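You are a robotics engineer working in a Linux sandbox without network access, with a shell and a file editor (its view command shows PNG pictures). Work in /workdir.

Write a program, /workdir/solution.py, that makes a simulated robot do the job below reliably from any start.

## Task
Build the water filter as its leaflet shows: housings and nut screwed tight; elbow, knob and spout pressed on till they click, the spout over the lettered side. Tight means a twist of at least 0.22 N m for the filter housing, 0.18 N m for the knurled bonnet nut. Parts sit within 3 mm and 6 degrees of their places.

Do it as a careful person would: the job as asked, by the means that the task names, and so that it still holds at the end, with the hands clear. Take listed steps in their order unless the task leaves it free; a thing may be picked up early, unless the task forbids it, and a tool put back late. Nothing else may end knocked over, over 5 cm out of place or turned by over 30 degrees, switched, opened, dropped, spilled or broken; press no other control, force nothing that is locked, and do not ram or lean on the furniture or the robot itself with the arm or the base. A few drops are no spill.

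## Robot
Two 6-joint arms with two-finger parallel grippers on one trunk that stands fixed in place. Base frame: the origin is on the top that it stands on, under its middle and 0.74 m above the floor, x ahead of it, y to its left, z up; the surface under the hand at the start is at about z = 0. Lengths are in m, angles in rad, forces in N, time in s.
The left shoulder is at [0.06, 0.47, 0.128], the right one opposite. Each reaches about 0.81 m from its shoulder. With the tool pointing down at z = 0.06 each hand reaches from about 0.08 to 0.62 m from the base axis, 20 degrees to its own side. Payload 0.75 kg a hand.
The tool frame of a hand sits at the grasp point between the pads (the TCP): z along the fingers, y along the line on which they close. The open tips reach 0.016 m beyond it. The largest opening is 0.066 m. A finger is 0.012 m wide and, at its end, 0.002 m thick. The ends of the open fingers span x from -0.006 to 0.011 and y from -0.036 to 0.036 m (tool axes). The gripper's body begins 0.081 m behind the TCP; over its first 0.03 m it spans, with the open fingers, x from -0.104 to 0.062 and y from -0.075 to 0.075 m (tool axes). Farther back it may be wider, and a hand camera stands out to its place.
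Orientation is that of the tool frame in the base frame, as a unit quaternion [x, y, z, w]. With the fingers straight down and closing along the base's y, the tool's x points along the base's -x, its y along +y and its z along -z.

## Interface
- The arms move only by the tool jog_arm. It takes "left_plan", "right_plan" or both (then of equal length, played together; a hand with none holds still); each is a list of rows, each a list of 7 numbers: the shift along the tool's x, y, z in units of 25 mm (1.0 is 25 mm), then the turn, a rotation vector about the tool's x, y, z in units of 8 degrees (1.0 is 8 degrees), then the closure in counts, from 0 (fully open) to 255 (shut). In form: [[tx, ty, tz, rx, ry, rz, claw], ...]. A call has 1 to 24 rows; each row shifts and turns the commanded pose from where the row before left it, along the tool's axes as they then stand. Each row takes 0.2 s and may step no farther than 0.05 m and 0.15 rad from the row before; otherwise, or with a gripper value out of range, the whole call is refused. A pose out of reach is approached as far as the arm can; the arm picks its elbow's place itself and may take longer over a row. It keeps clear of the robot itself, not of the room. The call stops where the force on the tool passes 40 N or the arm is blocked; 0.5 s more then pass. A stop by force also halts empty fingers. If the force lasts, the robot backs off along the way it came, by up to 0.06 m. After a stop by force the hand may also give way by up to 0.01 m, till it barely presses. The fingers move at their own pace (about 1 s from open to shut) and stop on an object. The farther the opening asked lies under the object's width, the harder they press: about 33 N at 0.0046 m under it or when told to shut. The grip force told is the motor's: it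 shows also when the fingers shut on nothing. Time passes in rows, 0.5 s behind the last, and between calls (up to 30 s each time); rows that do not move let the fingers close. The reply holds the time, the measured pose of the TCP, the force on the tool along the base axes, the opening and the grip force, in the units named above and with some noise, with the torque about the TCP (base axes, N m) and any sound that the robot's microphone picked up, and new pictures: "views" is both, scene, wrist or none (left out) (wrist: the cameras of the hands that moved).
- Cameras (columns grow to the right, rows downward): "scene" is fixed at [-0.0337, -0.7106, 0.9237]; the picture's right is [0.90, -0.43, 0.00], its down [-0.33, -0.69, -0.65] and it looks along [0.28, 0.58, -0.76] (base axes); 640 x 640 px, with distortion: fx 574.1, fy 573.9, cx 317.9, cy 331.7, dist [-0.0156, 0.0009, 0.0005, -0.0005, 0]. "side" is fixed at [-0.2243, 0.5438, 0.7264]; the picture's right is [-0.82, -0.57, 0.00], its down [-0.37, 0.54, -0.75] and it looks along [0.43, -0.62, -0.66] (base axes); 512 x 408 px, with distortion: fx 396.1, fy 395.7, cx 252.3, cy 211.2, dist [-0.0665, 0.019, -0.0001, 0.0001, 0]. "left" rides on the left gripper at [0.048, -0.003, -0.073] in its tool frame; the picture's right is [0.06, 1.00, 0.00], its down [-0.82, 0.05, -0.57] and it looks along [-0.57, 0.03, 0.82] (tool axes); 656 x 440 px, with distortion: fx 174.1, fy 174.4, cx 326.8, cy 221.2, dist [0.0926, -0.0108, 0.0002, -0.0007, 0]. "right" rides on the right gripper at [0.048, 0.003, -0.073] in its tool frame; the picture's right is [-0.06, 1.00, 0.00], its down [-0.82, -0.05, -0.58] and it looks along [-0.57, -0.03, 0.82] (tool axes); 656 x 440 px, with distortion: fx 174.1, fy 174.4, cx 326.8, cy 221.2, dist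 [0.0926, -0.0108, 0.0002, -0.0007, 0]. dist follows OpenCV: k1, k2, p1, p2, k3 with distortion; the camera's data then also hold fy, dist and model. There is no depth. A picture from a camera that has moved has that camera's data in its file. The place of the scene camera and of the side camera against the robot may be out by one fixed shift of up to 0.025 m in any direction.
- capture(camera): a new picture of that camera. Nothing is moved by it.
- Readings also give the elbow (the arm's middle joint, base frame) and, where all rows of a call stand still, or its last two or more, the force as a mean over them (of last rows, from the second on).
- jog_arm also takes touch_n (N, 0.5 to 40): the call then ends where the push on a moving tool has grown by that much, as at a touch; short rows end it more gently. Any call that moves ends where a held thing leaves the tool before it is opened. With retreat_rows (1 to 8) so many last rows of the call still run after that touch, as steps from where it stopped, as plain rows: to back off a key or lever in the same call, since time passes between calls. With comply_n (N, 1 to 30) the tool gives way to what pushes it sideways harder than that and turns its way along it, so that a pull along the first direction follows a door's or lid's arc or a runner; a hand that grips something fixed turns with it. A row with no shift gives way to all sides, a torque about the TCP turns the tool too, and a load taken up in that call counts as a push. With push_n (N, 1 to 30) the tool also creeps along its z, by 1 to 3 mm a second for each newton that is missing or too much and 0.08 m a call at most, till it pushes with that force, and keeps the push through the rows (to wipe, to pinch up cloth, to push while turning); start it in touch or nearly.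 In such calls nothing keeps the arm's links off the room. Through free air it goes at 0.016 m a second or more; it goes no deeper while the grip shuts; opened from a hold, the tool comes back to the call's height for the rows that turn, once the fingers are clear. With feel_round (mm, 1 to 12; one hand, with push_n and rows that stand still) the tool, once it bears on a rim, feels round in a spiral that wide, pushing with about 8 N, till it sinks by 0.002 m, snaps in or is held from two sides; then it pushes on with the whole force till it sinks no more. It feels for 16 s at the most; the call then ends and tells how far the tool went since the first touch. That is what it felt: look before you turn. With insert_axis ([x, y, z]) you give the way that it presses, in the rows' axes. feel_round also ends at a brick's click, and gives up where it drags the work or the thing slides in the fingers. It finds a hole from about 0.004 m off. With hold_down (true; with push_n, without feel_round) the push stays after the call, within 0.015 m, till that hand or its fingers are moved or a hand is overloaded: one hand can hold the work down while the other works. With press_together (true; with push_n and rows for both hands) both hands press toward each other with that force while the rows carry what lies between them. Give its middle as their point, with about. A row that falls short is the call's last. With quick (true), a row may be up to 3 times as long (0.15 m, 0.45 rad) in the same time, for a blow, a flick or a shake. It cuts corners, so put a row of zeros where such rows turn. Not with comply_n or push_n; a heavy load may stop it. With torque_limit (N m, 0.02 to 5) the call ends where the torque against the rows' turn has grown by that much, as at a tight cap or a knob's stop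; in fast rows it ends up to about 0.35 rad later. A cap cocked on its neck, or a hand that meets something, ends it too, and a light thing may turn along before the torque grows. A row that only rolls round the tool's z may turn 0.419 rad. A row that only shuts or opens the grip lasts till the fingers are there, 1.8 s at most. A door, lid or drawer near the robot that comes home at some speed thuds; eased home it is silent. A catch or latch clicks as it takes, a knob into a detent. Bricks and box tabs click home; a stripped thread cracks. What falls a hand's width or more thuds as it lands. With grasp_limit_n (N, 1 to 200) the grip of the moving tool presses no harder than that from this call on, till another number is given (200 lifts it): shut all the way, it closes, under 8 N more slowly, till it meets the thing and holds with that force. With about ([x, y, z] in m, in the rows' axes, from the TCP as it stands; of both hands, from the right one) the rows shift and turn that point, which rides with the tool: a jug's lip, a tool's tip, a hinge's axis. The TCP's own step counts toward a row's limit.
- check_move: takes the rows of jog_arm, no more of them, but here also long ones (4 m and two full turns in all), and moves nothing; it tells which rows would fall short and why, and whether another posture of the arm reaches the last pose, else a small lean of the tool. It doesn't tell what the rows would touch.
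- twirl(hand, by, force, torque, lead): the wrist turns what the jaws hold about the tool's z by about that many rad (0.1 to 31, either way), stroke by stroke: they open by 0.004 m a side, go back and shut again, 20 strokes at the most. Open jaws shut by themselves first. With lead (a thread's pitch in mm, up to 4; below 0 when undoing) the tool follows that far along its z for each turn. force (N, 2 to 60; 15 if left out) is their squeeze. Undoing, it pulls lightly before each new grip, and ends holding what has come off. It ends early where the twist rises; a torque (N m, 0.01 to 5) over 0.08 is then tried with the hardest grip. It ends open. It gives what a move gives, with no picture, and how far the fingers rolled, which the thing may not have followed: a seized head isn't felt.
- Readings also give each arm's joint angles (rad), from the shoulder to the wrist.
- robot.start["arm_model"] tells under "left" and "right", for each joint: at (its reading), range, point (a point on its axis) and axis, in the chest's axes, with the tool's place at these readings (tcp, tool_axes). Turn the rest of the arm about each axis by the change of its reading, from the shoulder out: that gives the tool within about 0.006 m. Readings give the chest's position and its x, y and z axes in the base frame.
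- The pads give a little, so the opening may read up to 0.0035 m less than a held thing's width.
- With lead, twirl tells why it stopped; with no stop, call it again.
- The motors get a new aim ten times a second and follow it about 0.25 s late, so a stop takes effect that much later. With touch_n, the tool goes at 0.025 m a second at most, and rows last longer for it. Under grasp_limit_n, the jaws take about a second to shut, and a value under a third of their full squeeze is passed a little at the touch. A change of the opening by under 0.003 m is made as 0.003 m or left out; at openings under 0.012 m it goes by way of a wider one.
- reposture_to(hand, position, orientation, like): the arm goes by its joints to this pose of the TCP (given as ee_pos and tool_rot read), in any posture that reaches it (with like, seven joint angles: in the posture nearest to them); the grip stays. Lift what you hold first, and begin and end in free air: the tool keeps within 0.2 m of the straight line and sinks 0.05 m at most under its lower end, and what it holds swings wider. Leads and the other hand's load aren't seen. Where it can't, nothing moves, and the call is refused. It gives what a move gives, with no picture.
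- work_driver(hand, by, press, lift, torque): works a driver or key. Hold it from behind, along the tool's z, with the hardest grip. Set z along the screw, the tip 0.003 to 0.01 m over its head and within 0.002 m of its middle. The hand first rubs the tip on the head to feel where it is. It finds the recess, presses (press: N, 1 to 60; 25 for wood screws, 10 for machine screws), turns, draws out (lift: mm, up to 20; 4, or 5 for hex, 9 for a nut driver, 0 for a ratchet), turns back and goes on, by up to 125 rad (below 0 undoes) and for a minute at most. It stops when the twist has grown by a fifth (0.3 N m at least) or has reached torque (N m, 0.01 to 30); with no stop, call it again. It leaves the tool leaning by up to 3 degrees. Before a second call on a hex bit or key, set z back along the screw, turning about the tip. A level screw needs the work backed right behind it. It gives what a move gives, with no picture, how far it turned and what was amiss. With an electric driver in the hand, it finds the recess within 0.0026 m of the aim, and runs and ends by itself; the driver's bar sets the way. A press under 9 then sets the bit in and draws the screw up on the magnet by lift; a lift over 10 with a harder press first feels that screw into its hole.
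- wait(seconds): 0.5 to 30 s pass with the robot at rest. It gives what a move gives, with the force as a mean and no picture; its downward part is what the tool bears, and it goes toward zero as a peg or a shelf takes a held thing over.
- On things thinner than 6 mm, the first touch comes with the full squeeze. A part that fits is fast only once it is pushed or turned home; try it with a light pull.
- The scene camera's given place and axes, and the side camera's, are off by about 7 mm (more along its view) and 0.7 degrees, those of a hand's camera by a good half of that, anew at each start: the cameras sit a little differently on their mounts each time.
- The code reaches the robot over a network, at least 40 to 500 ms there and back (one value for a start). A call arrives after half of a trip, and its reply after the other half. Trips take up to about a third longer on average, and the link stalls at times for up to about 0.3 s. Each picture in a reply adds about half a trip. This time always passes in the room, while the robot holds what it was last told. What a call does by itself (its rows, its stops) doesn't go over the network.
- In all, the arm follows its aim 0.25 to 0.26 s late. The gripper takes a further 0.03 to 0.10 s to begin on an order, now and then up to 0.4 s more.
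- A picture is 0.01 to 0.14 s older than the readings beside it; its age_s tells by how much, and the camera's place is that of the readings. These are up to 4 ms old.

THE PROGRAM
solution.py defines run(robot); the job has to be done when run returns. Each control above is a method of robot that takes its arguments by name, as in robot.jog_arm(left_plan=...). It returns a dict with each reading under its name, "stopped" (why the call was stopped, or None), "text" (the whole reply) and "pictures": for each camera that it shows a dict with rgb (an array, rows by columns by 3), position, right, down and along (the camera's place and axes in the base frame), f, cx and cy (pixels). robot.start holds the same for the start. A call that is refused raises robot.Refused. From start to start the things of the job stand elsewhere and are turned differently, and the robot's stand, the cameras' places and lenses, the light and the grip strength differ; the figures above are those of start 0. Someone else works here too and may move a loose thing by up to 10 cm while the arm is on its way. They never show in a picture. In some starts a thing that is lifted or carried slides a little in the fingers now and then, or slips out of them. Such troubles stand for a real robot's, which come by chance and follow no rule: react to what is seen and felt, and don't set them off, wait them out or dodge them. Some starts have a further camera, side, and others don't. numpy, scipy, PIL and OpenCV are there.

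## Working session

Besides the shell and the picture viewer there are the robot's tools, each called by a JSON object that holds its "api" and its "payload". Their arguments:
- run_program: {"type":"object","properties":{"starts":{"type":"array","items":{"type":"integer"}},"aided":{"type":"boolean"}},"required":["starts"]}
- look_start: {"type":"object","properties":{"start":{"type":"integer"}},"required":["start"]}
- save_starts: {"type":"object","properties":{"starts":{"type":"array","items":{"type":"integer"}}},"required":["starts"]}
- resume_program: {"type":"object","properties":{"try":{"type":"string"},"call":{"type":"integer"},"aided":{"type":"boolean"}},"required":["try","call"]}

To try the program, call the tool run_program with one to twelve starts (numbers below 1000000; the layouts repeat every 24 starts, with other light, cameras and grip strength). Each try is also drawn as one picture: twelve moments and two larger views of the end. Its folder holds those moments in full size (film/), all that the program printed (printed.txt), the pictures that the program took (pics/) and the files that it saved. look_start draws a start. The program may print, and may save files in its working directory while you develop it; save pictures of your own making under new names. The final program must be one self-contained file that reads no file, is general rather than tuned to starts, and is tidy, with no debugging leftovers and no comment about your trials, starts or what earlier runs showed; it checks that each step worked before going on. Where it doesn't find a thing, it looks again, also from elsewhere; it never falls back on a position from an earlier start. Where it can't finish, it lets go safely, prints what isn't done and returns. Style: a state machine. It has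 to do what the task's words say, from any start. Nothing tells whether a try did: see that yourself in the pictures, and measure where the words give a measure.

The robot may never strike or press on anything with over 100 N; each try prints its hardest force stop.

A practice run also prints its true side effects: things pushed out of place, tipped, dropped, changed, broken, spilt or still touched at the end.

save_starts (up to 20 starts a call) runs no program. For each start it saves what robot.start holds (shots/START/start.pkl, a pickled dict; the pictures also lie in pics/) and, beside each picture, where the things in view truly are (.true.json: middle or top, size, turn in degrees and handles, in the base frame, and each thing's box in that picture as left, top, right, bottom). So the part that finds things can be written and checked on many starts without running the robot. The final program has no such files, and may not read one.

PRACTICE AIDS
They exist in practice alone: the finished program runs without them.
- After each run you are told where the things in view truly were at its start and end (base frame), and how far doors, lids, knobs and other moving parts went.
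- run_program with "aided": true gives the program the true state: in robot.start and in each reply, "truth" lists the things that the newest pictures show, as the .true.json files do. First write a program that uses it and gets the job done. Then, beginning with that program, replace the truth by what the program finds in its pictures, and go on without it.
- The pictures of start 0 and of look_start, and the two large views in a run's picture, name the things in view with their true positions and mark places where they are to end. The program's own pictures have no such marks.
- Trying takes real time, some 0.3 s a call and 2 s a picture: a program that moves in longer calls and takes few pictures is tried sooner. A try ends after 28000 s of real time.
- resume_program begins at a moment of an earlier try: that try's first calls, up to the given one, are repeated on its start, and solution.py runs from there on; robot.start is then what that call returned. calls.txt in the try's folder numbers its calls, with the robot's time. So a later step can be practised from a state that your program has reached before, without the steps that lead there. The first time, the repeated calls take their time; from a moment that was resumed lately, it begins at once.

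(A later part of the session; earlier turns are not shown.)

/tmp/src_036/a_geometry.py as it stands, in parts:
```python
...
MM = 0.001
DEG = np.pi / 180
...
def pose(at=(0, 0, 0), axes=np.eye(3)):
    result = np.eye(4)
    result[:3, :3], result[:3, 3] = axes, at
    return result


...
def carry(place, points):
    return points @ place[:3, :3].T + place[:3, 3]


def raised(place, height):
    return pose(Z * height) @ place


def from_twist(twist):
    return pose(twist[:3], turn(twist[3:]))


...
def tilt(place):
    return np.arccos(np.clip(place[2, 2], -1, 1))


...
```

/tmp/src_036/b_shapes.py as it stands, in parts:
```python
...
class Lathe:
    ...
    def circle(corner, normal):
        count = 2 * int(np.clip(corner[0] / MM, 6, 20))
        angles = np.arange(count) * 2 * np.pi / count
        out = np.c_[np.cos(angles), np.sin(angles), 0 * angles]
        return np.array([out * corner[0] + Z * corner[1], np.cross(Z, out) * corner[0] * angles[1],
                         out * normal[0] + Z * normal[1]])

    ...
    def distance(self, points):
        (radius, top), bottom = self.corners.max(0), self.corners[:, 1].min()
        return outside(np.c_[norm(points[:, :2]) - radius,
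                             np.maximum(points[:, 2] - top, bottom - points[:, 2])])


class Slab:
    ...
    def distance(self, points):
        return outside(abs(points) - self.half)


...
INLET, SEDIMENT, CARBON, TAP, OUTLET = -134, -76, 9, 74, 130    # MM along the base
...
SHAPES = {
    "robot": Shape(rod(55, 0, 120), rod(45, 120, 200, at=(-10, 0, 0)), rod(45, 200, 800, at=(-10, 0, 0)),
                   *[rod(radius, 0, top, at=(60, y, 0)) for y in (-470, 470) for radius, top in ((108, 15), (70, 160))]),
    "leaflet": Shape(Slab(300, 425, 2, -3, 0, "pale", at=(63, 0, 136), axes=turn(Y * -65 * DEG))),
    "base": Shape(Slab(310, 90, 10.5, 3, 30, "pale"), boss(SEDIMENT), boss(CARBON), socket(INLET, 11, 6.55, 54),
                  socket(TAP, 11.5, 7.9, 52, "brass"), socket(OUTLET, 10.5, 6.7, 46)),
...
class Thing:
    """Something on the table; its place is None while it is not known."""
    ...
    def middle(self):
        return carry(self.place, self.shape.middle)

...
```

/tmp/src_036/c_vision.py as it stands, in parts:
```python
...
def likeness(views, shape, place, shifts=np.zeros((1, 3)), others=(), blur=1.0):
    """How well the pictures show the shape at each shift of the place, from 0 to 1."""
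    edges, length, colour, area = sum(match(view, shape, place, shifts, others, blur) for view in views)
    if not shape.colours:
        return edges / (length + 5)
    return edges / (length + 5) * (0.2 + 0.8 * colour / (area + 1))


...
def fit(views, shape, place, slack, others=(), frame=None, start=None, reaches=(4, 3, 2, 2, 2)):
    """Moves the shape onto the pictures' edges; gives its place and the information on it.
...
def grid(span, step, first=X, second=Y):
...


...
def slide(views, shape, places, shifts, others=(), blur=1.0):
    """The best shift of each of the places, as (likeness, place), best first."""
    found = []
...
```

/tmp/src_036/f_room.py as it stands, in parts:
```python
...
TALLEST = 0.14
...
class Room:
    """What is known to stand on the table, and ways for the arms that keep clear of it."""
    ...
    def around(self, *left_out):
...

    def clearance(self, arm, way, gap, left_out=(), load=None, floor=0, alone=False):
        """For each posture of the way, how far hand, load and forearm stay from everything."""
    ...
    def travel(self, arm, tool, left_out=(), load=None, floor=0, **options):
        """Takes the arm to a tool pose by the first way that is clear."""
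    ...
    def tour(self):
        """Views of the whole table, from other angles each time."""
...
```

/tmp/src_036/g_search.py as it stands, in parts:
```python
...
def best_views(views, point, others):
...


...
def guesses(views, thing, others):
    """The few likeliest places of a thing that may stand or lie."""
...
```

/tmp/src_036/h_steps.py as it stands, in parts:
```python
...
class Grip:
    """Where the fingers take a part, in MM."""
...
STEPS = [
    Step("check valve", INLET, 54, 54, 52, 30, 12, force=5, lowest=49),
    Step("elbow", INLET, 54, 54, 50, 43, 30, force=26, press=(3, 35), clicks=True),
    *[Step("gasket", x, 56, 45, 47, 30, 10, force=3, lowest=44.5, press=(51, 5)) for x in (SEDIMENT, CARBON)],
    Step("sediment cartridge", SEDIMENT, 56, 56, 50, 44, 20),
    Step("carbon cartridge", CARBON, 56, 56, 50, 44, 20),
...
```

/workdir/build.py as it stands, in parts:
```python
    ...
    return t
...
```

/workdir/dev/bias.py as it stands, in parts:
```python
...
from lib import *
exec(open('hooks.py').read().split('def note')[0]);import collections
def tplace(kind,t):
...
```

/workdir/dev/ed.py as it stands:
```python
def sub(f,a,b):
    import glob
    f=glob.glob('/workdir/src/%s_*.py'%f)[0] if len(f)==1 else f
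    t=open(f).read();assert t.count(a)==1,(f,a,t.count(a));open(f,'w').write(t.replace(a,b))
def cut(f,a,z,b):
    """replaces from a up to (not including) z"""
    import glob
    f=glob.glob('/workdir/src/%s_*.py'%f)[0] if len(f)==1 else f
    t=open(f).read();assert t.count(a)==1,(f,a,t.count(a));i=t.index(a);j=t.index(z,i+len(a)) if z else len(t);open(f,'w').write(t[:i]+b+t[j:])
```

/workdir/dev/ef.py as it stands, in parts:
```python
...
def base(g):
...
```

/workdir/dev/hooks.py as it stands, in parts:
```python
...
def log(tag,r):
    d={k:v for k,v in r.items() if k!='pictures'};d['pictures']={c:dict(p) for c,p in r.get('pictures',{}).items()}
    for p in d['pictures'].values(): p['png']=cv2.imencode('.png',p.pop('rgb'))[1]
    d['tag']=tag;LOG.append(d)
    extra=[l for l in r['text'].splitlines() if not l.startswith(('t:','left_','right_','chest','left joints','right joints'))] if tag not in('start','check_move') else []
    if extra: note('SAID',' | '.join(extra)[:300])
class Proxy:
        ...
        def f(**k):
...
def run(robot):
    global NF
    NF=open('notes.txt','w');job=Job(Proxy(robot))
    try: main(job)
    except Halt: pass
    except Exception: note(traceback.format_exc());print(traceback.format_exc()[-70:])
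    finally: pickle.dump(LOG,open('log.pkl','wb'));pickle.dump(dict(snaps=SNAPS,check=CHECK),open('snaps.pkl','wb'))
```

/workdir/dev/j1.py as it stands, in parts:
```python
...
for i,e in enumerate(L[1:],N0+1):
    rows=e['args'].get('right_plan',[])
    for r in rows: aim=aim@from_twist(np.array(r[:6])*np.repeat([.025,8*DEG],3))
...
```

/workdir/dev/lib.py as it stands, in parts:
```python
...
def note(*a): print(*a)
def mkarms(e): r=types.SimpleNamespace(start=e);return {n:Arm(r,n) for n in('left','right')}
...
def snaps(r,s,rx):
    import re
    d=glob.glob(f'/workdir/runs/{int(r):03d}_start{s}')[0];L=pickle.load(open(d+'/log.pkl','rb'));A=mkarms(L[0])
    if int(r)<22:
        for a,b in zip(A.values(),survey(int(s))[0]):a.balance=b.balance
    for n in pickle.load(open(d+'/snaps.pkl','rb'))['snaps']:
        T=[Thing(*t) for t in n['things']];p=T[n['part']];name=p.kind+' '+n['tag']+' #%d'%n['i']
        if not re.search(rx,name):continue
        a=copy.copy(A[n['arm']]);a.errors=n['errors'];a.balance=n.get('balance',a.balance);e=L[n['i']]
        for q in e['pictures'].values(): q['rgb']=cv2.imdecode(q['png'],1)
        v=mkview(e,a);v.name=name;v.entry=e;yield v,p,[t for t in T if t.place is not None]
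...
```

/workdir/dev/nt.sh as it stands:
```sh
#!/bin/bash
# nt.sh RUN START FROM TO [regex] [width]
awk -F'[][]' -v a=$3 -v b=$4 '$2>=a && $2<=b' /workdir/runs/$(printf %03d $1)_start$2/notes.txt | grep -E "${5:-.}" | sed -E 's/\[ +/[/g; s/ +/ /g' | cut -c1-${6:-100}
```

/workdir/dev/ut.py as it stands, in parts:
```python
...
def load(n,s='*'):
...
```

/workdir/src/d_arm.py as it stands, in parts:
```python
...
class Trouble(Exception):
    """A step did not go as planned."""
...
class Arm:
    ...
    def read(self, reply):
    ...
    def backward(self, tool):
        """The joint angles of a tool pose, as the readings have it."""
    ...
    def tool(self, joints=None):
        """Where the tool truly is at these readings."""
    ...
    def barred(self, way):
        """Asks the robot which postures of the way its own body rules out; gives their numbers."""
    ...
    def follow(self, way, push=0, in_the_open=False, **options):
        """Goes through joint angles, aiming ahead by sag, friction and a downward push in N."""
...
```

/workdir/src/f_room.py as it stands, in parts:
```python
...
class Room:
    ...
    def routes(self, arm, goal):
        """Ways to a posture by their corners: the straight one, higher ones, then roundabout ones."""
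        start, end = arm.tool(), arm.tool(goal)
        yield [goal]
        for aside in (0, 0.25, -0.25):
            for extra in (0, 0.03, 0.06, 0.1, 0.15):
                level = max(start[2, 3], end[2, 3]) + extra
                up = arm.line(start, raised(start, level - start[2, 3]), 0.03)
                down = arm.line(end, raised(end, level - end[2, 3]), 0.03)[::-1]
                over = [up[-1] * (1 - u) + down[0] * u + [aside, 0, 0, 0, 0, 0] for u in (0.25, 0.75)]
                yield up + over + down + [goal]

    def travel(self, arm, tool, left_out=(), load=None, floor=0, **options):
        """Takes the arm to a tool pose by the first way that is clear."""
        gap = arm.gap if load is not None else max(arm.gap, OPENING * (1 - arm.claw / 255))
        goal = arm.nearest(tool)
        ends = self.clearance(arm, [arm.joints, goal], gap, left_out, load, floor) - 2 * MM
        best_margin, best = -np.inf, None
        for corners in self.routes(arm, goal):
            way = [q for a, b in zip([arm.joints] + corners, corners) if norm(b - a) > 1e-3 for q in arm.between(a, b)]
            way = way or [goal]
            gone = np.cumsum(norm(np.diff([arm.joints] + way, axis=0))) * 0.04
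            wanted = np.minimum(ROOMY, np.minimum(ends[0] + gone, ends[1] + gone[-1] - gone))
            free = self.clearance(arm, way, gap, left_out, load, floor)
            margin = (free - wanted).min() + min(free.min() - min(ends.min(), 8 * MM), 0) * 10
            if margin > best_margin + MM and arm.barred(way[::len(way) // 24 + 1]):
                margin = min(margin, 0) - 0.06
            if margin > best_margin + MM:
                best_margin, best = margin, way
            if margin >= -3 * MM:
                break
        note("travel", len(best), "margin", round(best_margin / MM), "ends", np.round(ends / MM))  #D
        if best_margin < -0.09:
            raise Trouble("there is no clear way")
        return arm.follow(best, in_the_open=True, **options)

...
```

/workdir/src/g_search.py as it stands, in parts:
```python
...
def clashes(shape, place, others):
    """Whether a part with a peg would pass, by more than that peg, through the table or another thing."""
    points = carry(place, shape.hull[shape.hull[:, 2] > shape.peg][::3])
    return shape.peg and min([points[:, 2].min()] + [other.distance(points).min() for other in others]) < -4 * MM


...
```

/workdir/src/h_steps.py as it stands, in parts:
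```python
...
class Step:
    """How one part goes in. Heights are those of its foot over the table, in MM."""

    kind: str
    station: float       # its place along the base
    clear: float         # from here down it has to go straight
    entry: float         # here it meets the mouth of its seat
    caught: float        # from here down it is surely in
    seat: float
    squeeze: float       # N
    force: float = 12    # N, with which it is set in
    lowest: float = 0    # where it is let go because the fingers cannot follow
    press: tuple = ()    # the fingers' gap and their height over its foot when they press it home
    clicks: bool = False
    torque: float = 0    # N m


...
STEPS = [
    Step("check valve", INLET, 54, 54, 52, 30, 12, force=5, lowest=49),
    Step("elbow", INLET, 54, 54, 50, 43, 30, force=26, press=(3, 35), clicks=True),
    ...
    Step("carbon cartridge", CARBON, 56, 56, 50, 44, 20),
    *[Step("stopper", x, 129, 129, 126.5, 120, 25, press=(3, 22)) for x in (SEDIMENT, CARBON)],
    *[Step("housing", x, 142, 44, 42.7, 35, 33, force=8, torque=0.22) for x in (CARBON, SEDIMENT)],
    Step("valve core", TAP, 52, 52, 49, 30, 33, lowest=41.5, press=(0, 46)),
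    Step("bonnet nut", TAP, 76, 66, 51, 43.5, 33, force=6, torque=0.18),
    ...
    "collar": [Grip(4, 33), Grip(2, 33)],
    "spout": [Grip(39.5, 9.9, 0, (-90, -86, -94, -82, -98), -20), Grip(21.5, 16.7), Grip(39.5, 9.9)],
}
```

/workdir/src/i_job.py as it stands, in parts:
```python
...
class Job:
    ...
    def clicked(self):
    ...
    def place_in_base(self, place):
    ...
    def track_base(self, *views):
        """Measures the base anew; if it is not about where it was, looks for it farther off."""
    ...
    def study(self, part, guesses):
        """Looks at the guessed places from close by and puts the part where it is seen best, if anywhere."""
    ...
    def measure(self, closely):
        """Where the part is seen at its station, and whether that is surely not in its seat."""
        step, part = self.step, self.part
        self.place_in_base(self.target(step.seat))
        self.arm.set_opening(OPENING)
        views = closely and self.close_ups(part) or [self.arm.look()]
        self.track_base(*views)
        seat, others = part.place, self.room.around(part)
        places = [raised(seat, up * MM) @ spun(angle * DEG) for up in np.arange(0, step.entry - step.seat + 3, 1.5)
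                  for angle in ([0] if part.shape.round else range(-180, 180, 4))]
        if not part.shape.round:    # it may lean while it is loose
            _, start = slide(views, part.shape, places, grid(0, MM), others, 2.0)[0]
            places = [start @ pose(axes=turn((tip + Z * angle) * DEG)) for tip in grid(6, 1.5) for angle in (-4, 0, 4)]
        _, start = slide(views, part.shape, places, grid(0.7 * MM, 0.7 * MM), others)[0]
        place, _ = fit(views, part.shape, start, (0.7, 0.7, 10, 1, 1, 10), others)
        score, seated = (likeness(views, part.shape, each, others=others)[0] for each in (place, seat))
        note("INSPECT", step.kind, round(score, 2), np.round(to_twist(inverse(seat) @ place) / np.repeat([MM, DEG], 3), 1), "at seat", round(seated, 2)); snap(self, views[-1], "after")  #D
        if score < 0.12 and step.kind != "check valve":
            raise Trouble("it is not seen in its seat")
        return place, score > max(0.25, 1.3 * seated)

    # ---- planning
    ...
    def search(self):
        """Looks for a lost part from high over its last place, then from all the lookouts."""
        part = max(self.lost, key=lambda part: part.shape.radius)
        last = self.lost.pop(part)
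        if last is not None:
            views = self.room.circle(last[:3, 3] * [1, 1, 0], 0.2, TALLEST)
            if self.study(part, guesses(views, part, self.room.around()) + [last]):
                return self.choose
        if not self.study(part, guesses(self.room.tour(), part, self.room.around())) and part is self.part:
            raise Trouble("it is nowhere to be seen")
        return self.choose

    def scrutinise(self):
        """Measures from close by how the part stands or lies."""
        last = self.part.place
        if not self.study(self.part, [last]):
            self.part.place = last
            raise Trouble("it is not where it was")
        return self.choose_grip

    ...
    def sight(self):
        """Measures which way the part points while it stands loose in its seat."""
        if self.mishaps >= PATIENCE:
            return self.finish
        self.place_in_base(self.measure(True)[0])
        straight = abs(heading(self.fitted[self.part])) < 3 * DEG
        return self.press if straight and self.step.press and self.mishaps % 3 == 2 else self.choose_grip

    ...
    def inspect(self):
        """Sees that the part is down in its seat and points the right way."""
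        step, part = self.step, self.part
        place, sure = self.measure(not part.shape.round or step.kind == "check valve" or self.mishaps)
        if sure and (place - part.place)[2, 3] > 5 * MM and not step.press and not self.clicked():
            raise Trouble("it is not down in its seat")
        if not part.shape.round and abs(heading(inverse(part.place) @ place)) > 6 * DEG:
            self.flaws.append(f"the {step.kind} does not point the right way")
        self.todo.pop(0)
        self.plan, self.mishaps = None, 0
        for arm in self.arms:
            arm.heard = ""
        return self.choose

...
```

View /workdir/view/a.png

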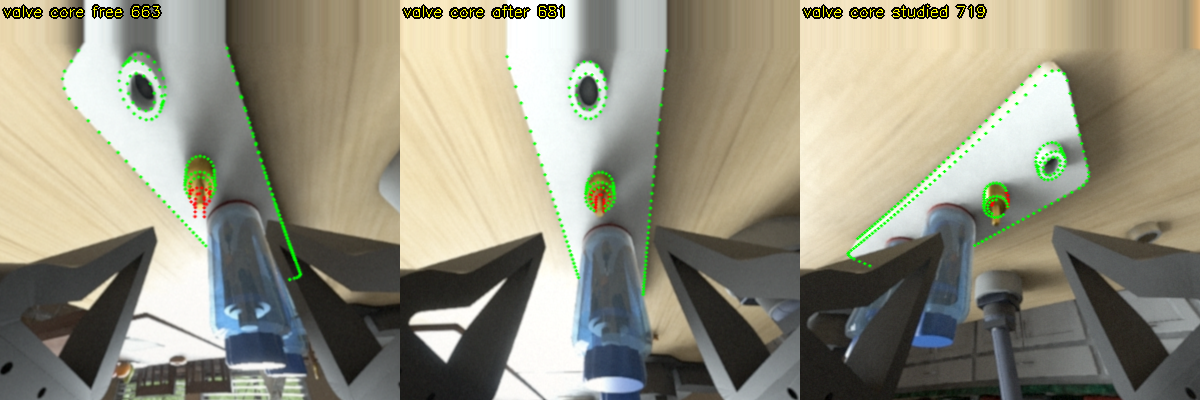

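```bash
cd /workdir && cat runs/02[2-9]_*/notes.txt runs/036_*/notes.txt | grep INSPECT | python -c "
import sys,re,collections
d=collections.defaultdict(list)
for l in sys.stdin:
    m=re.search(r'INSPECT ([a-z ]+) (-?[\d.]+) ',l);d[m[1]].append(float(m[2]))
for k,v in d.items(): v.sort();print(k,len(v),v[:7],v[len(v)//2])
"; dev/nt.sh 36 102 696 726 'rests|polished|travel|SAID' 150; dev/nt.sh 36 100 866 890 '==|PLAN|gap|moved|creep|STUDY|INSPECT' 100 | head -24; dev/nt.sh 36 106 268 279 'sink|PRESS|==|pressed' 90
```

```text
check valve 18 [0.16, 0.17, 0.18, 0.18, 0.21, 0.21, 0.21] 0.24
elbow 31 [0.34, 0.35, 0.36, 0.36, 0.37, 0.37, 0.37] 0.41
gasket 32 [0.5, 0.51, 0.53, 0.54, 0.55, 0.55, 0.55] 0.58
sediment cartridge 16 [0.48, 0.5, 0.5, 0.52, 0.52, 0.52, 0.53] 0.55
carbon cartridge 16 [0.52, 0.55, 0.58, 0.59, 0.6, 0.6, 0.61] 0.63
stopper 30 [0.32, 0.36, 0.38, 0.38, 0.38, 0.38, 0.39] 0.41
housing 30 [0.47, 0.48, 0.49, 0.49, 0.5, 0.51, 0.52] 0.56
valve core 15 [0.1, 0.16, 0.18, 0.19, 0.2, 0.2, 0.21] 0.23
bonnet nut 13 [0.3, 0.32, 0.34, 0.34, 0.34, 0.36, 0.36] 0.36
knob 13 [0.5, 0.51, 0.52, 0.53, 0.54, 0.54, 0.56] 0.56
collar 13 [0.35, 0.35, 0.35, 0.35, 0.36, 0.39, 0.41] 0.41
spout 19 [0.25, 0.32, 0.44, 0.45, 0.46, 0.47, 0.47] 0.48
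[697] travel 14 margin 35 ends [56. 58.]
[700] travel 17 margin 35 ends [58. 58.]
[703] travel 18 margin 25 ends [58. 48.]
[706] travel 18 margin 29 ends [49. 58.]
[707] rests [(np.float64(0.06), 101), (np.float64(0.08), 101), (np.float64(0.04), 180), (np.float64(0.02), 0)]
[707] polished 0.05 93
[708] travel 20 margin 35 ends [58. 58.]
[711] travel 15 margin 2 ends [58. 24.]
[715] travel 17 margin -2 ends [24. 32.]
[718] travel 12 margin 2 ends [35. 29.]
[719] rests [(np.float64(0.18), 180), (np.float64(0.3), 0), (np.float64(0.19), 180), (np.float64(0.11), 101)]
[719] polished 0.29 7
[719] polished 0.23 3
[719] polished 0.22 164
[719] polished 0.35 168
[724] travel 27 margin -63 ends [31. 17.]
[725] SAID stopped in row 14 (right hand): the held thing left the tool; the commanded pose is now the measured one
[866] base moved [-0.1 0.3 -0.1 0.1 1.8 -1. ] [0.652]
[866] == fasten spout t 1303.6 real 2486 cpu 351 MB 368
[866] == sight spout t 1303.6 real 2486 cpu 351 MB 368
[876] base moved [-0.6 -0.1 0.2 2.6 0.6 0.8] [0.691]
[876] INSPECT spout 0.47 [0.6 0.8 0.1 1.3 0.1 -0.1] at seat 0.47
[876] == choose_grip spout t 1322.5 real 2530 cpu 378 MB 376
[878] PLAN spout right -0.2 leeway 16.0 tips 39.5 lean -20 yaws -172 -172 rest False
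[878] == approach spout t None real 2547 cpu 378 MB 376
[880] part moved [0.1 -1.8 0.1 -2. -3.3 13.6] [0.508]
[882] creep [0.6 1.8 -8.1]
[883] creep [0.9 1.4 -2. ]
[884] creep [0.3 0.5 1.2]
[885] part moved [-0. 0.4 0.2 4.8 0.3 -2.5] [0.536]
[885] creep [0.4 0.5 1.4]
[885] == grasp spout t 1356.9 real 2554 cpu 378 MB 376
[886] gap 0.0168
[886] == recover spout t 1358.2 real 2557 cpu 378 MB 376
[268] sink [-0.6 1.1 44.1] 4.1 [0.2 0.7 10.6] [-0.3 0.16 -0.05]
[269] sink [-0.9 1.3 42.3] 8.1 [0.4 2.6 11.9] [-0.31 0.04 -0.03]
[270] sink [-0.4 0.5 36.5] 8.1 [1.2 4.2 11.5] [-0.3 0.03 0.04]
[271] sink [-0.1 0.3 34.9] 8.1 [-0.2 2.7 18. ] [-0.41 -0.06 -0.14]
[272] sink [-0.1 0.3 34.9] 8.1 [0.3 1.7 21.2] [-0.43 -0.14 -0.19]
[273] sink [-0.1 0.4 34.8] 12.1 [-1.3 -3. 18.3] [0.1 -0.13 -0.12]
[274] sink [-0.1 0.4 34.8] 16.1 [-0.6 0.5 21.8] [-0.34 -0.05 -0.2 ]
[275] sink [-0.1 0.4 34.8] 20.1 [-1.1 2.2 27.3] [-0.4 -0.21 -0.13]
[276] sink [-0.1 0.4 34.8] 24.1 [-1. 1.1 29.8] [-0.31 -0.12 -0.19]
[277] pressed 29.8 [-0.5 1.3 1.4]
[278] == inspect gasket t 478.5 real 961 cpu 191 MB 304
[279] == choose gasket t 479.6 real 963 cpu 192 MB 304
[279] == choose_grip sediment cartridge t 479.6 real 963 cpu 192 MB 304
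```

```bash
cd /workdir && dev/nt.sh 36 105 355 420 '==|PLAN|hold|host|sink|peck|pinch' 90 | head -56
```

```text
[360] == grasp stopper t 651.6 real 1139 cpu 222 MB 307
[361] pinch [2.7 0.3 12.1] gap 0.0125
[362] == bring stopper t 655.3 real 1145 cpu 222 MB 307
[366] hold [-0.2 0. 0.1 -0.1 0.4 0. ] [0.38 0.39] gap 0.0125
[366] host [0.641 0.384 -0. ]
[368] hold [0.1 -0. -0.1 -0. -0.2 0. ] [0.41 0.4 ] gap 0.0125
[368] == insert stopper t 666.1 real 1161 cpu 224 MB 310
[370] sink [-0.9 1. 131.5] 0.1 [3.3 12.7 5.1] [-0.28 0.21 0.02]
[371] sink [-0.7 0.6 129.7] 0.1 [-0.4 -0.1 0.1] [0.25 -0.16 0.02]
[372] sink [-0.8 0.7 129.7] 0.1 [0.8 4.4 2.5] [-0.19 -0.04 -0.04]
[373] peck [0.2 0.2 131. ] [-0.5 0.6 129.4] [1.6 10.2 5.8]
[374] peck [0.8 -0.1 131. ] [-0.2 0.1 129.2] [3.2 9.9 4.6]
[375] peck [1. -0.1 131. ] [1.7 0.2 126.7] [5.9 17.4 6.7]
[375] sink [1.7 0.2 126.7] 0.1 [5.9 17.4 6.7] [-0.25 0.22 -0.02]
[376] sink [1.4 0.2 126.7] 0.1 [3.9 15.8 6.7] [-0.28 0.18 -0.01]
[377] peck [-1.6 1.3 131. ] [-3.2 1.7 129.2] [3.4 14.9 10. ]
[378] peck [-1.6 1.3 131. ] [-1.2 0.6 126.9] [2.7 14. 6.7]
[379] peck [-1.6 1.3 131. ] [-0.9 1.1 126.9] [4.3 17.3 8.9]
[380] peck [-1.9 1.6 131. ] [-1.7 1.6 126.8] [4.9 17.2 8.7]
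[381] peck [-2.4 2.6 131. ] [-2.8 3. 127.2] [4.6 17.5 8.6]
[382] peck [-2.6 0.6 131. ] [-1.9 2.2 127.5] [2.3 9.4 5.3]
[383] peck [-2.6 0.6 131. ] [-2.9 1.6 127. ] [4.6 17.1 8.4]
[384] peck [0.1 1.6 131. ] [-0.7 1.3 126.7] [5.4 17.1 8.8]
[385] peck [-2.3 0.1 131. ] [-1.4 0.5 127.2] [2.3 7.9 3.9]
[386] peck [-0.1 -0.4 131. ] [-0.8 0.4 126.5] [4.8 17.2 8.8]
[387] peck [-2.8 0.1 131. ] [-2.3 0.4 126.6] [1.9 8.6 3.9]
[388] peck [-0.4 2.6 131. ] [-1.4 2.3 126.7] [4.2 15.9 9.2]
[389] peck [0.6 1.6 131. ] [0.1 0.8 126.4] [3.2 12.3 5.7]
[390] peck [-4.4 2.5 131. ] [-4.3 1.9 126.6] [3.3 12.9 7.4]
[391] peck [-0.1 -0.9 131. ] [0.1 -0.8 128.1] [2.9 8. 5. ]
[392] peck [0.1 2.4 131. ] [-0.3 2.5 126.7] [3.2 12.5 7.5]
[393] peck [-4.2 3.3 131. ] [-4.7 3.3 126.6] [4. 16.8 8.3]
[394] peck [-3.6 0. 131. ] [-2.2 1.5 128.6] [1.2 5.2 4.2]
[395] peck [-1.8 -0.9 131. ] [-0.9 0.2 127. ] [2. 7.7 4.8]
[396] peck [-3.6 0. 131. ] [-3.7 0.5 126.5] [4.3 16.4 8.1]
[397] peck [0.9 1.9 131. ] [-0.6 0.2 125.8] [3.6 15.9 7.4]
[398] peck [0.9 1.9 131. ] [0.3 0.9 126.1] [3.8 15. 7.7]
[399] peck [-1.9 3.8 131. ] [-0.7 2.9 127.3] [2.5 8.7 5.1]
[400] peck [-2.3 -0.9 131. ] [-2.1 0.8 129.3] [1.2 5.6 4.4]
[400] == recover stopper t 721.7 real 1279 cpu 224 MB 310
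[402] == bring stopper t 724.1 real 1283 cpu 224 MB 310
[404] hold [-0. 0.2 -0.4 -0. 0.5 0.1] [0.5 0.48] gap 0.0125
[404] host [0.969 0.026 0. ]
[406] hold [0.1 -0.1 -0.3 -0. 0.2 -0. ] [0.51 0.5 ] gap 0.0125
[406] == insert stopper t 729.3 real 1292 cpu 226 MB 313
[411] sink [1.3 0.4 128.7] 0.1 [1.4 5.8 4.1] [0.11 -0.13 -0.01]
[412] sink [0.5 0. 122.6] 0.1 [1.2 7.3 10.8] [-0.4 0.05 -0.01]
[413] hold [-0.3 0. -0.6 0. -3.2 -0. ] [0.52 0.49] gap 0.0128
[413] sink [0.4 0.1 122.6] 0.1 [1.5 7.5 10.5] [-0.34 0.08 -0.02]
[414] sink [-0.9 0.4 122.6] 0.1 [3.1 10.1 18.7] [-0.35 0.01 -0.03]
[414] == release stopper t 738.5 real 1313 cpu 226 MB 313
[417] == fasten stopper t 743.8 real 1322 cpu 226 MB 313
[417] == press stopper t 743.8 real 1322 cpu 226 MB 313
```

```bash
cd /workdir/dev && export OMP_NUM_THREADS=1 OPENBLAS_NUM_THREADS=1 && python - <<'E'
from lib import *
np.set_printoptions(suppress=True,linewidth=200,precision=2)
L=load('36','102');A=mkarms(L[0]);a=A['right']
c=pickle.load(open('/workdir/runs/036_start102/snaps.pkl','rb'))['check'][721]
a.errors=c['arms'][1]['errors'][1];aim=c['arms'][1]['aim'][1]
kinds=['robot','leaflet','base','rack']+[s.kind for s in STEPS];T=[Thing(k,p) for k,p in zip(kinds,c['places'])];room=Room([a],T)
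for i in (719,725,726,727,728,729,730,731):
    e=L[i]
    if e['tag']!='jog_arm':continue
    a.read(e);print(i,e['t'],[k for k in e['args']],a.force,a.gap,np.round(a.tool()[:3,3]*1000),a.tool()[:3,2],room.clearance(a,[a.joints],a.gap))
way=[]
for r in L[725]['args']['right_plan']: aim=aim@from_twist(np.array(r[:6])*np.repeat([.025,8*DEG],3));way.append(a.backward(aim))
print(np.round(room.clearance(a,way,.066)*1000));print(L[725]['text'][-420:])
E
grep -h "held thing left" ../runs/0*/notes.txt | wc -l; grep -c "base is not where" ../runs/0*/notes.txt | grep -v ":0"
```

```text
719 1056.0 ['right_plan', 'views'] [ 9.  10.8  0.5] 0.066 [ 232. -121.  140.] [-0.3   0.15 -0.94] [0.03]
725 1092.2 ['right_plan'] [-1.4 -2.8 -0.8] 0.0416 [176.  -2. 166.] [ 0.1   0.81 -0.58] [0.01]
726 1093.8 ['left_plan'] [-1.7 -2.1 -0.2] 0.0416 [176.  -2. 166.] [ 0.1   0.81 -0.58] [0.01]
728 1094.7 ['left_plan'] [-2.7 -2.4 -0.5] 0.0416 [176.  -2. 166.] [ 0.1   0.81 -0.58] [0.01]
729 1095.7 ['right_plan'] [ 0.2  1.2 -4. ] 0.0506 [177.  -1. 167.] [ 0.1   0.81 -0.58] [0.01]
731 1097.0 ['right_plan'] [ 0.4  2.9 -6. ] 0.0506 [178.  -1. 214.] [ 0.1   0.82 -0.56] [0.05]
[39. 44. 25. 10.  9. 16. 21. 26. 23. 21. 21. 22. 24. 27. 24. 21. 18. 15. 12. 11. 25. 20. 23. 31.]
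ger_gap: 0.0416
right_finger_force: 8.7
right_joint angles: [1.257, -0.002, 0.0, 2.082, 0.965, 0.192, -1.251]
right_elbow: [0.0779, -0.4141, 0.428]
right joints allow a turn about the tool's z of: [4.363, -1.745]
chest position: [-0.0, 0.0001, 0.1281]
chest axes: [[1.0, 0.0, 0.0], [0.0, 1.0, 0.0], [0.0, 0.0, 1.0]]
stopped in row 14 (right hand): the held thing left the tool; the commanded pose is now the measured one
8
```

View /workdir/runs/036_start102/film.png

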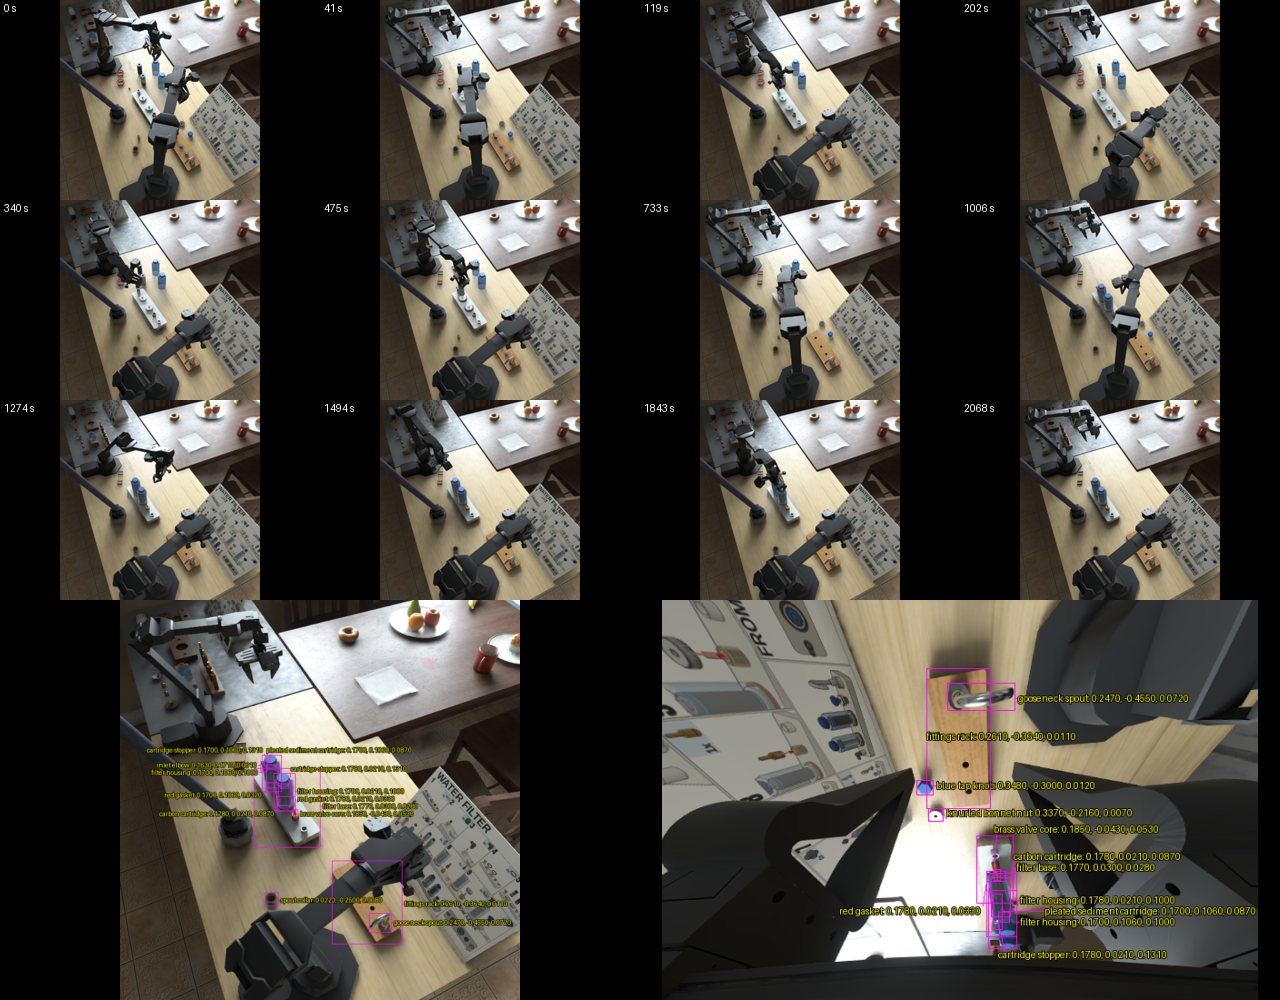

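```bash
cd /workdir && for f in runs/02[2-9]_*/notes.txt runs/03[0-9]_*/notes.txt; do awk -v f=${f:5:12} '/ == /{k=$3" "$4" "$5} /\] travel/{n++; if($5<-12) print f,k,$0}' $f; done | sed -E 's/\[ +/[/g; s/ +/ /g' | cut -c1-100 | head -40; cat runs/02[2-9]_*/notes.txt runs/03[0-9]_*/notes.txt | grep -c "] travel"
```

```text
023_start35/ approach check valve [41] travel 24 margin -15 ends [58. 8.]
023_start35/ search valve core [563] travel 25 margin -38 ends [-69. 37.]
023_start39/ search check valve [231] travel 49 margin -82 ends [36. 32.]
029_start46/ bring check valve [76] travel 46 margin -32 ends [16. 20.]
036_start102 approach valve core [724] travel 27 margin -63 ends [31. 17.]
2548
```

```bash
cd /workdir/dev && export OMP_NUM_THREADS=1 OPENBLAS_NUM_THREADS=1 && python - <<'E'
from ed import *
sub('f','''        for aside in (0, 0.25, -0.25):
''','''        for lift, aside in product((0, -0.4), (0, 0.25, -0.25)):
''')
sub('f','''[aside, 0, 0, 0, 0, 0]''','''[aside, lift, 0, 0, 0, 0]''')
cut('f','''            margin = (free - wanted).min() + min(free.min()''','''        return arm.follow(best''','''            margin = (free - wanted).min() + min(free.min() - min(ends.min(), 10 * MM), 0) * 10
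            if margin < max(best_margin + MM, -0.045):
                continue
            if arm.barred(way[::len(way) // 24 + 1]):
                margin = min(margin, 0) - 0.05
            if margin > best_margin:
                best_margin, best = margin, way
            if margin >= -3 * MM:
                break
        if best is None:
            raise Trouble("there is no clear way")
        note("travel", len(best), "margin", round(best_margin / MM), "ends", np.round(ends / MM))  #D
''')
sub('g','''    """Whether a part with a peg would pass, by more than that peg, through the table or another thing."""
    points = carry(place, shape.hull[shape.hull[:, 2] > shape.peg][::3])
    return shape.peg and min([points[:, 2].min()] + [other.distance(points).min() for other in others]) < -4 * MM
''','''    """Whether the shape would pass through the table or another thing, other than as it does in a seat."""
    points = carry(place, shape.hull[shape.hull[:, 2] > shape.peg][::3])
    depth = -min([points[:, 2].min()] + [other.distance(points).min() for other in others])
    return depth > 4 * MM and (shape.peg > 0 or tilt(place) > 45 * DEG)
''')
sub('h','''    clicks: bool = False
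''','''    clicks: bool = False
    hidden: bool = False    # whether little of it shows in its seat
''')
sub('h','''force=5, lowest=49)''','''force=5, lowest=49, hidden=True)''')
sub('h','''press=(0, 46))''','''press=(0, 46), hidden=True)''')
sub('h','''129, 129, 126.5''','''129, 129, 127.2''')
sub('h','''[Grip(39.5, 9.9, 0, (-90, -86, -94, -82, -98), -20), Grip(21.5, 16.7), Grip(39.5, 9.9)]''','''[Grip(41, 9.9, 0, (-90, -86, -94, -82, -98), -20), Grip(21.5, 16.7), Grip(41, 9.9)]''')
sub('i','''        """Where the part is seen at its station, and whether that is surely not in its seat."""''','''        """Where the part is seen at its station: that place, its likeness there and that in its seat."""''')
sub('i','''        if score < 0.12 and step.kind != "check valve":
            raise Trouble("it is not seen in its seat")
        return place, score > max(0.25, 1.3 * seated)
''','''        if score < 0.22 and not closely:
            return self.measure(True)
        return place, score, seated
''')
sub('i','''        self.place_in_base(self.measure(True)[0])
''','''        place, score, _ = self.measure(True)
        if score < 0.22:
            raise Trouble("it is not seen in its seat")
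        self.place_in_base(place)
''')
sub('i','''        place, sure = self.measure(not part.shape.round or step.kind == "check valve" or self.mishaps)
''','''        place, score, seated = self.measure(not part.shape.round or step.hidden or self.mishaps)
        if score < 0.2 and not step.hidden and not self.clicked():
            raise Trouble("it is not seen in its seat")
        sure = score > max(0.25, 1.3 * seated)
''')
cut('i','''        """Looks for a lost part from high over''','''    def scrutinise''','''        """Looks for a lost part from high over its last place, in its seat, then from all the lookouts."""
        part = max(self.lost, key=lambda part: part.shape.radius)
        last = self.lost.pop(part)
        if last is not None:
            views = self.room.circle(last[:3, 3] * [1, 1, 0], 0.2, TALLEST)
            if self.study(part, guesses(views, part, self.room.around()) + [last]):
                return self.choose
        if part is self.part and self.plan:
            part.place, score, _ = self.measure(True)
            del self.fitted[part]
            if score > (0.13 if self.step.hidden else 0.27):
                return self.choose
            part.place = None
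        views = self.room.tour()
        self.track_base(*best_views(views, self.base.middle(), []))
        if not self.study(part, guesses(views, part, self.room.around())) and part is self.part:
            raise Trouble("it is nowhere to be seen")
        return self.choose

''')
E
python - <<'E'
from lib import *
np.set_printoptions(suppress=True,linewidth=200,precision=2)
L=load('36','102');A=mkarms(L[0]);a=A['right'];b=A['left']
c=pickle.load(open('/workdir/runs/036_start102/snaps.pkl','rb'))['check'][721]
a.errors=c['arms'][1]['errors'][1];a.read(L[719]);b.read(L[719])
kinds=['robot','leaflet','base','rack']+[s.kind for s in STEPS];T=[Thing(k,p) for k,p in zip(kinds,c['places'])];room=Room([b,a],T)
p=dict((k[1],v[1]) for k,v in c['job']['plan'][1][1]);tool=T[14].place@Grip(**p['grip']).tool(p['spin'],p['lean'])
a.barred=lambda w:[];a.follow=lambda w,**k:print(np.round(room.clearance(a,w,.066)*1000))
room.travel(a,raised(tool,.045))
# scores of absent parts at their stations
import collections
for s in (100,101,102,104):
  out=[]
  for kind,rx in (('check valve','elbow over'),('valve core','spout after'),('bonnet nut','valve core after'),('knob','bonnet nut after'),('collar','knob after'),('spout','collar after'),('elbow','check valve after'),('gasket','elbow after'),('sediment cartridge','gasket after'),('stopper','sediment cartridge after'),('housing','stopper after')):
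    for v,p,T in snaps(36,s,rx if kind!='valve core' else 'housing over'):
        st=next(x for x in STEPS if x.kind==kind);base=next(t for t in T if t.kind=='base');seat=base.place@pose([st.station*MM,0,st.seat*MM]);sh=SHAPES[kind];o=[t for t in T if t.kind!=kind]
        if kind=='check valve': seat=base.place@pose([OUTLET*MM,0,.03])
        _,q=slide([v],sh,[raised(seat,u*MM) for u in np.arange(0,st.entry-st.seat+3,1.5)],grid(.7*MM,.7*MM),o)[0];q=fit([v],sh,q,(.7,.7,10,1,1,10),o)[0]
        out.append('%s %.2f'%(kind[-7:],likeness([v],sh,q,others=o)[0]));break
  print(s,*out,sep=' | ')
E
```

```text
travel 32 margin -6 ends [31. 17.]
[37. 40. 39. 45. 60. 60. 60. 60. 60. 60. 60. 60. 60. 60. 60. 60. 60. 60. 60. 60. 60. 60. 60. 60. 60. 60. 53. 33. 26. 19. 19. 19.]
100 | k valve 0.00 | ve core 0.01 | net nut 0.10 | knob -0.03 | collar 0.16 | spout 0.17 | elbow 0.04 | gasket 0.06 | rtridge 0.01 | stopper 0.07 | housing 0.09
101 | k valve 0.00 | ve core 0.07 | net nut 0.13 | knob -0.03 | collar 0.14 | spout 0.08 | elbow 0.25 | gasket 0.06 | rtridge 0.03 | stopper 0.06 | housing 0.04
102 | k valve 0.00 | ve core 0.03 | net nut 0.07 | elbow 0.03 | gasket 0.06 | rtridge 0.01 | stopper 0.06 | housing 0.09
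104 | k valve 0.00 | ve core 0.00 | net nut 0.12 | knob -0.03 | collar 0.18 | spout 0.10 | elbow 0.18 | gasket 0.07 | rtridge 0.01 | stopper 0.06 | housing 0.09
```

```bash
cd /workdir/dev && cat ut.py | head -20; python - <<'E'
from ed import *
sub('i','''        if part is self.part and self.plan:
''','''        if part is self.part and self.plan and self.mishaps % 3:
''')
sub('i','''else 0.27):''','''else 0.3):''')
sub('hooks.py','''p['png']=cv2.imencode('.png',p.pop('rgb'))[1]''','''p['at']=PF.tell();pickle.dump(cv2.imencode('.png',p.pop('rgb'))[1],PF)''')
sub('hooks.py','''    global NF
    NF=open('notes.txt','w');''','''    global NF,PF
    PF=open('pngs.pkl','wb');NF=open('notes.txt','w');''')
sub('hooks.py','''    finally: pickle''','''    finally: PF.close();pickle''')
E
df -h /workdir | tail -1; du -sh ../runs; free -m | head -2
```

```text
import pickle,cv2,numpy as np,glob
np.set_printoptions(suppress=True,precision=3,linewidth=170)
def load(n,s='*'):
    d=sorted(glob.glob(f'/workdir/runs/{int(n):03d}_start{s}'))[0]
    L=pickle.load(open(d+'/log.pkl','rb'))
    for e in L:
        for p in e['pictures'].values():
            if 'png' in p: p['rgb']=cv2.imdecode(p.pop('png'),1)
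    return L
def sheet(ims,cols,path='/workdir/view/a.png',rgb=True,s=1):
    h=max(i.shape[0] for i in ims);w=max(i.shape[1] for i in ims);rows=-(-len(ims)//cols)
    o=np.zeros((h*rows,w*cols,3),np.uint8)
    for k,i in enumerate(ims):
        if i.ndim==2:i=np.dstack([i]*3)
        o[k//cols*h:k//cols*h+i.shape[0],k%cols*w:k%cols*w+i.shape[1]]=i
    if s!=1:o=cv2.resize(o,None,fx=s,fy=s,interpolation=cv2.INTER_CUBIC if s>1 else cv2.INTER_AREA)
    cv2.imwrite(path,o[:,:,::-1] if rgb else o)
def lab(im,t):
    im=np.ascontiguousarray(im).copy();cv2.putText(im,str(t),(3,16),0,.5,(0,0,0),3);cv2.putText(im,str(t),(3,16),0,.5,(255,255,0),1);return im
/dev/vda        252G  7.1G   75G   9% /
5.2G	../runs
               total        used        free      shared  buff/cache   available
Mem:            3984         377        3029          13         823        3607
```

```bash
cd /workdir/dev && python - <<'E'
from ed import *
sub('ut.py','''def load(n,s='*'):''','''def rawlog(d):
    L=pickle.load(open(d+'/log.pkl','rb'))
    for e in L:
        for p in e['pictures'].values():
            if 'at' in p:
                with open(d+'/pngs.pkl','rb') as f: f.seek(p.pop('at'));p['png']=pickle.load(f)
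    return L
def load(n,s='*'):''')
sub('ut.py','''[0]
    L=pickle.load(open(d+'/log.pkl','rb'))''','''[0]
    L=rawlog(d)''')
sub('lib.py','''L=pickle.load(open(d+'/log.pkl','rb'));A''','''L=rawlog(d);A''')
E
cd ..; cp -r src /tmp/src_037; python build.py dev; (while sleep 120; do free -m | awk 'NR==2{printf "%s ",$3}'; done > /tmp/mem.txt 2>&1 &) 
```

```text
2167 lines
```

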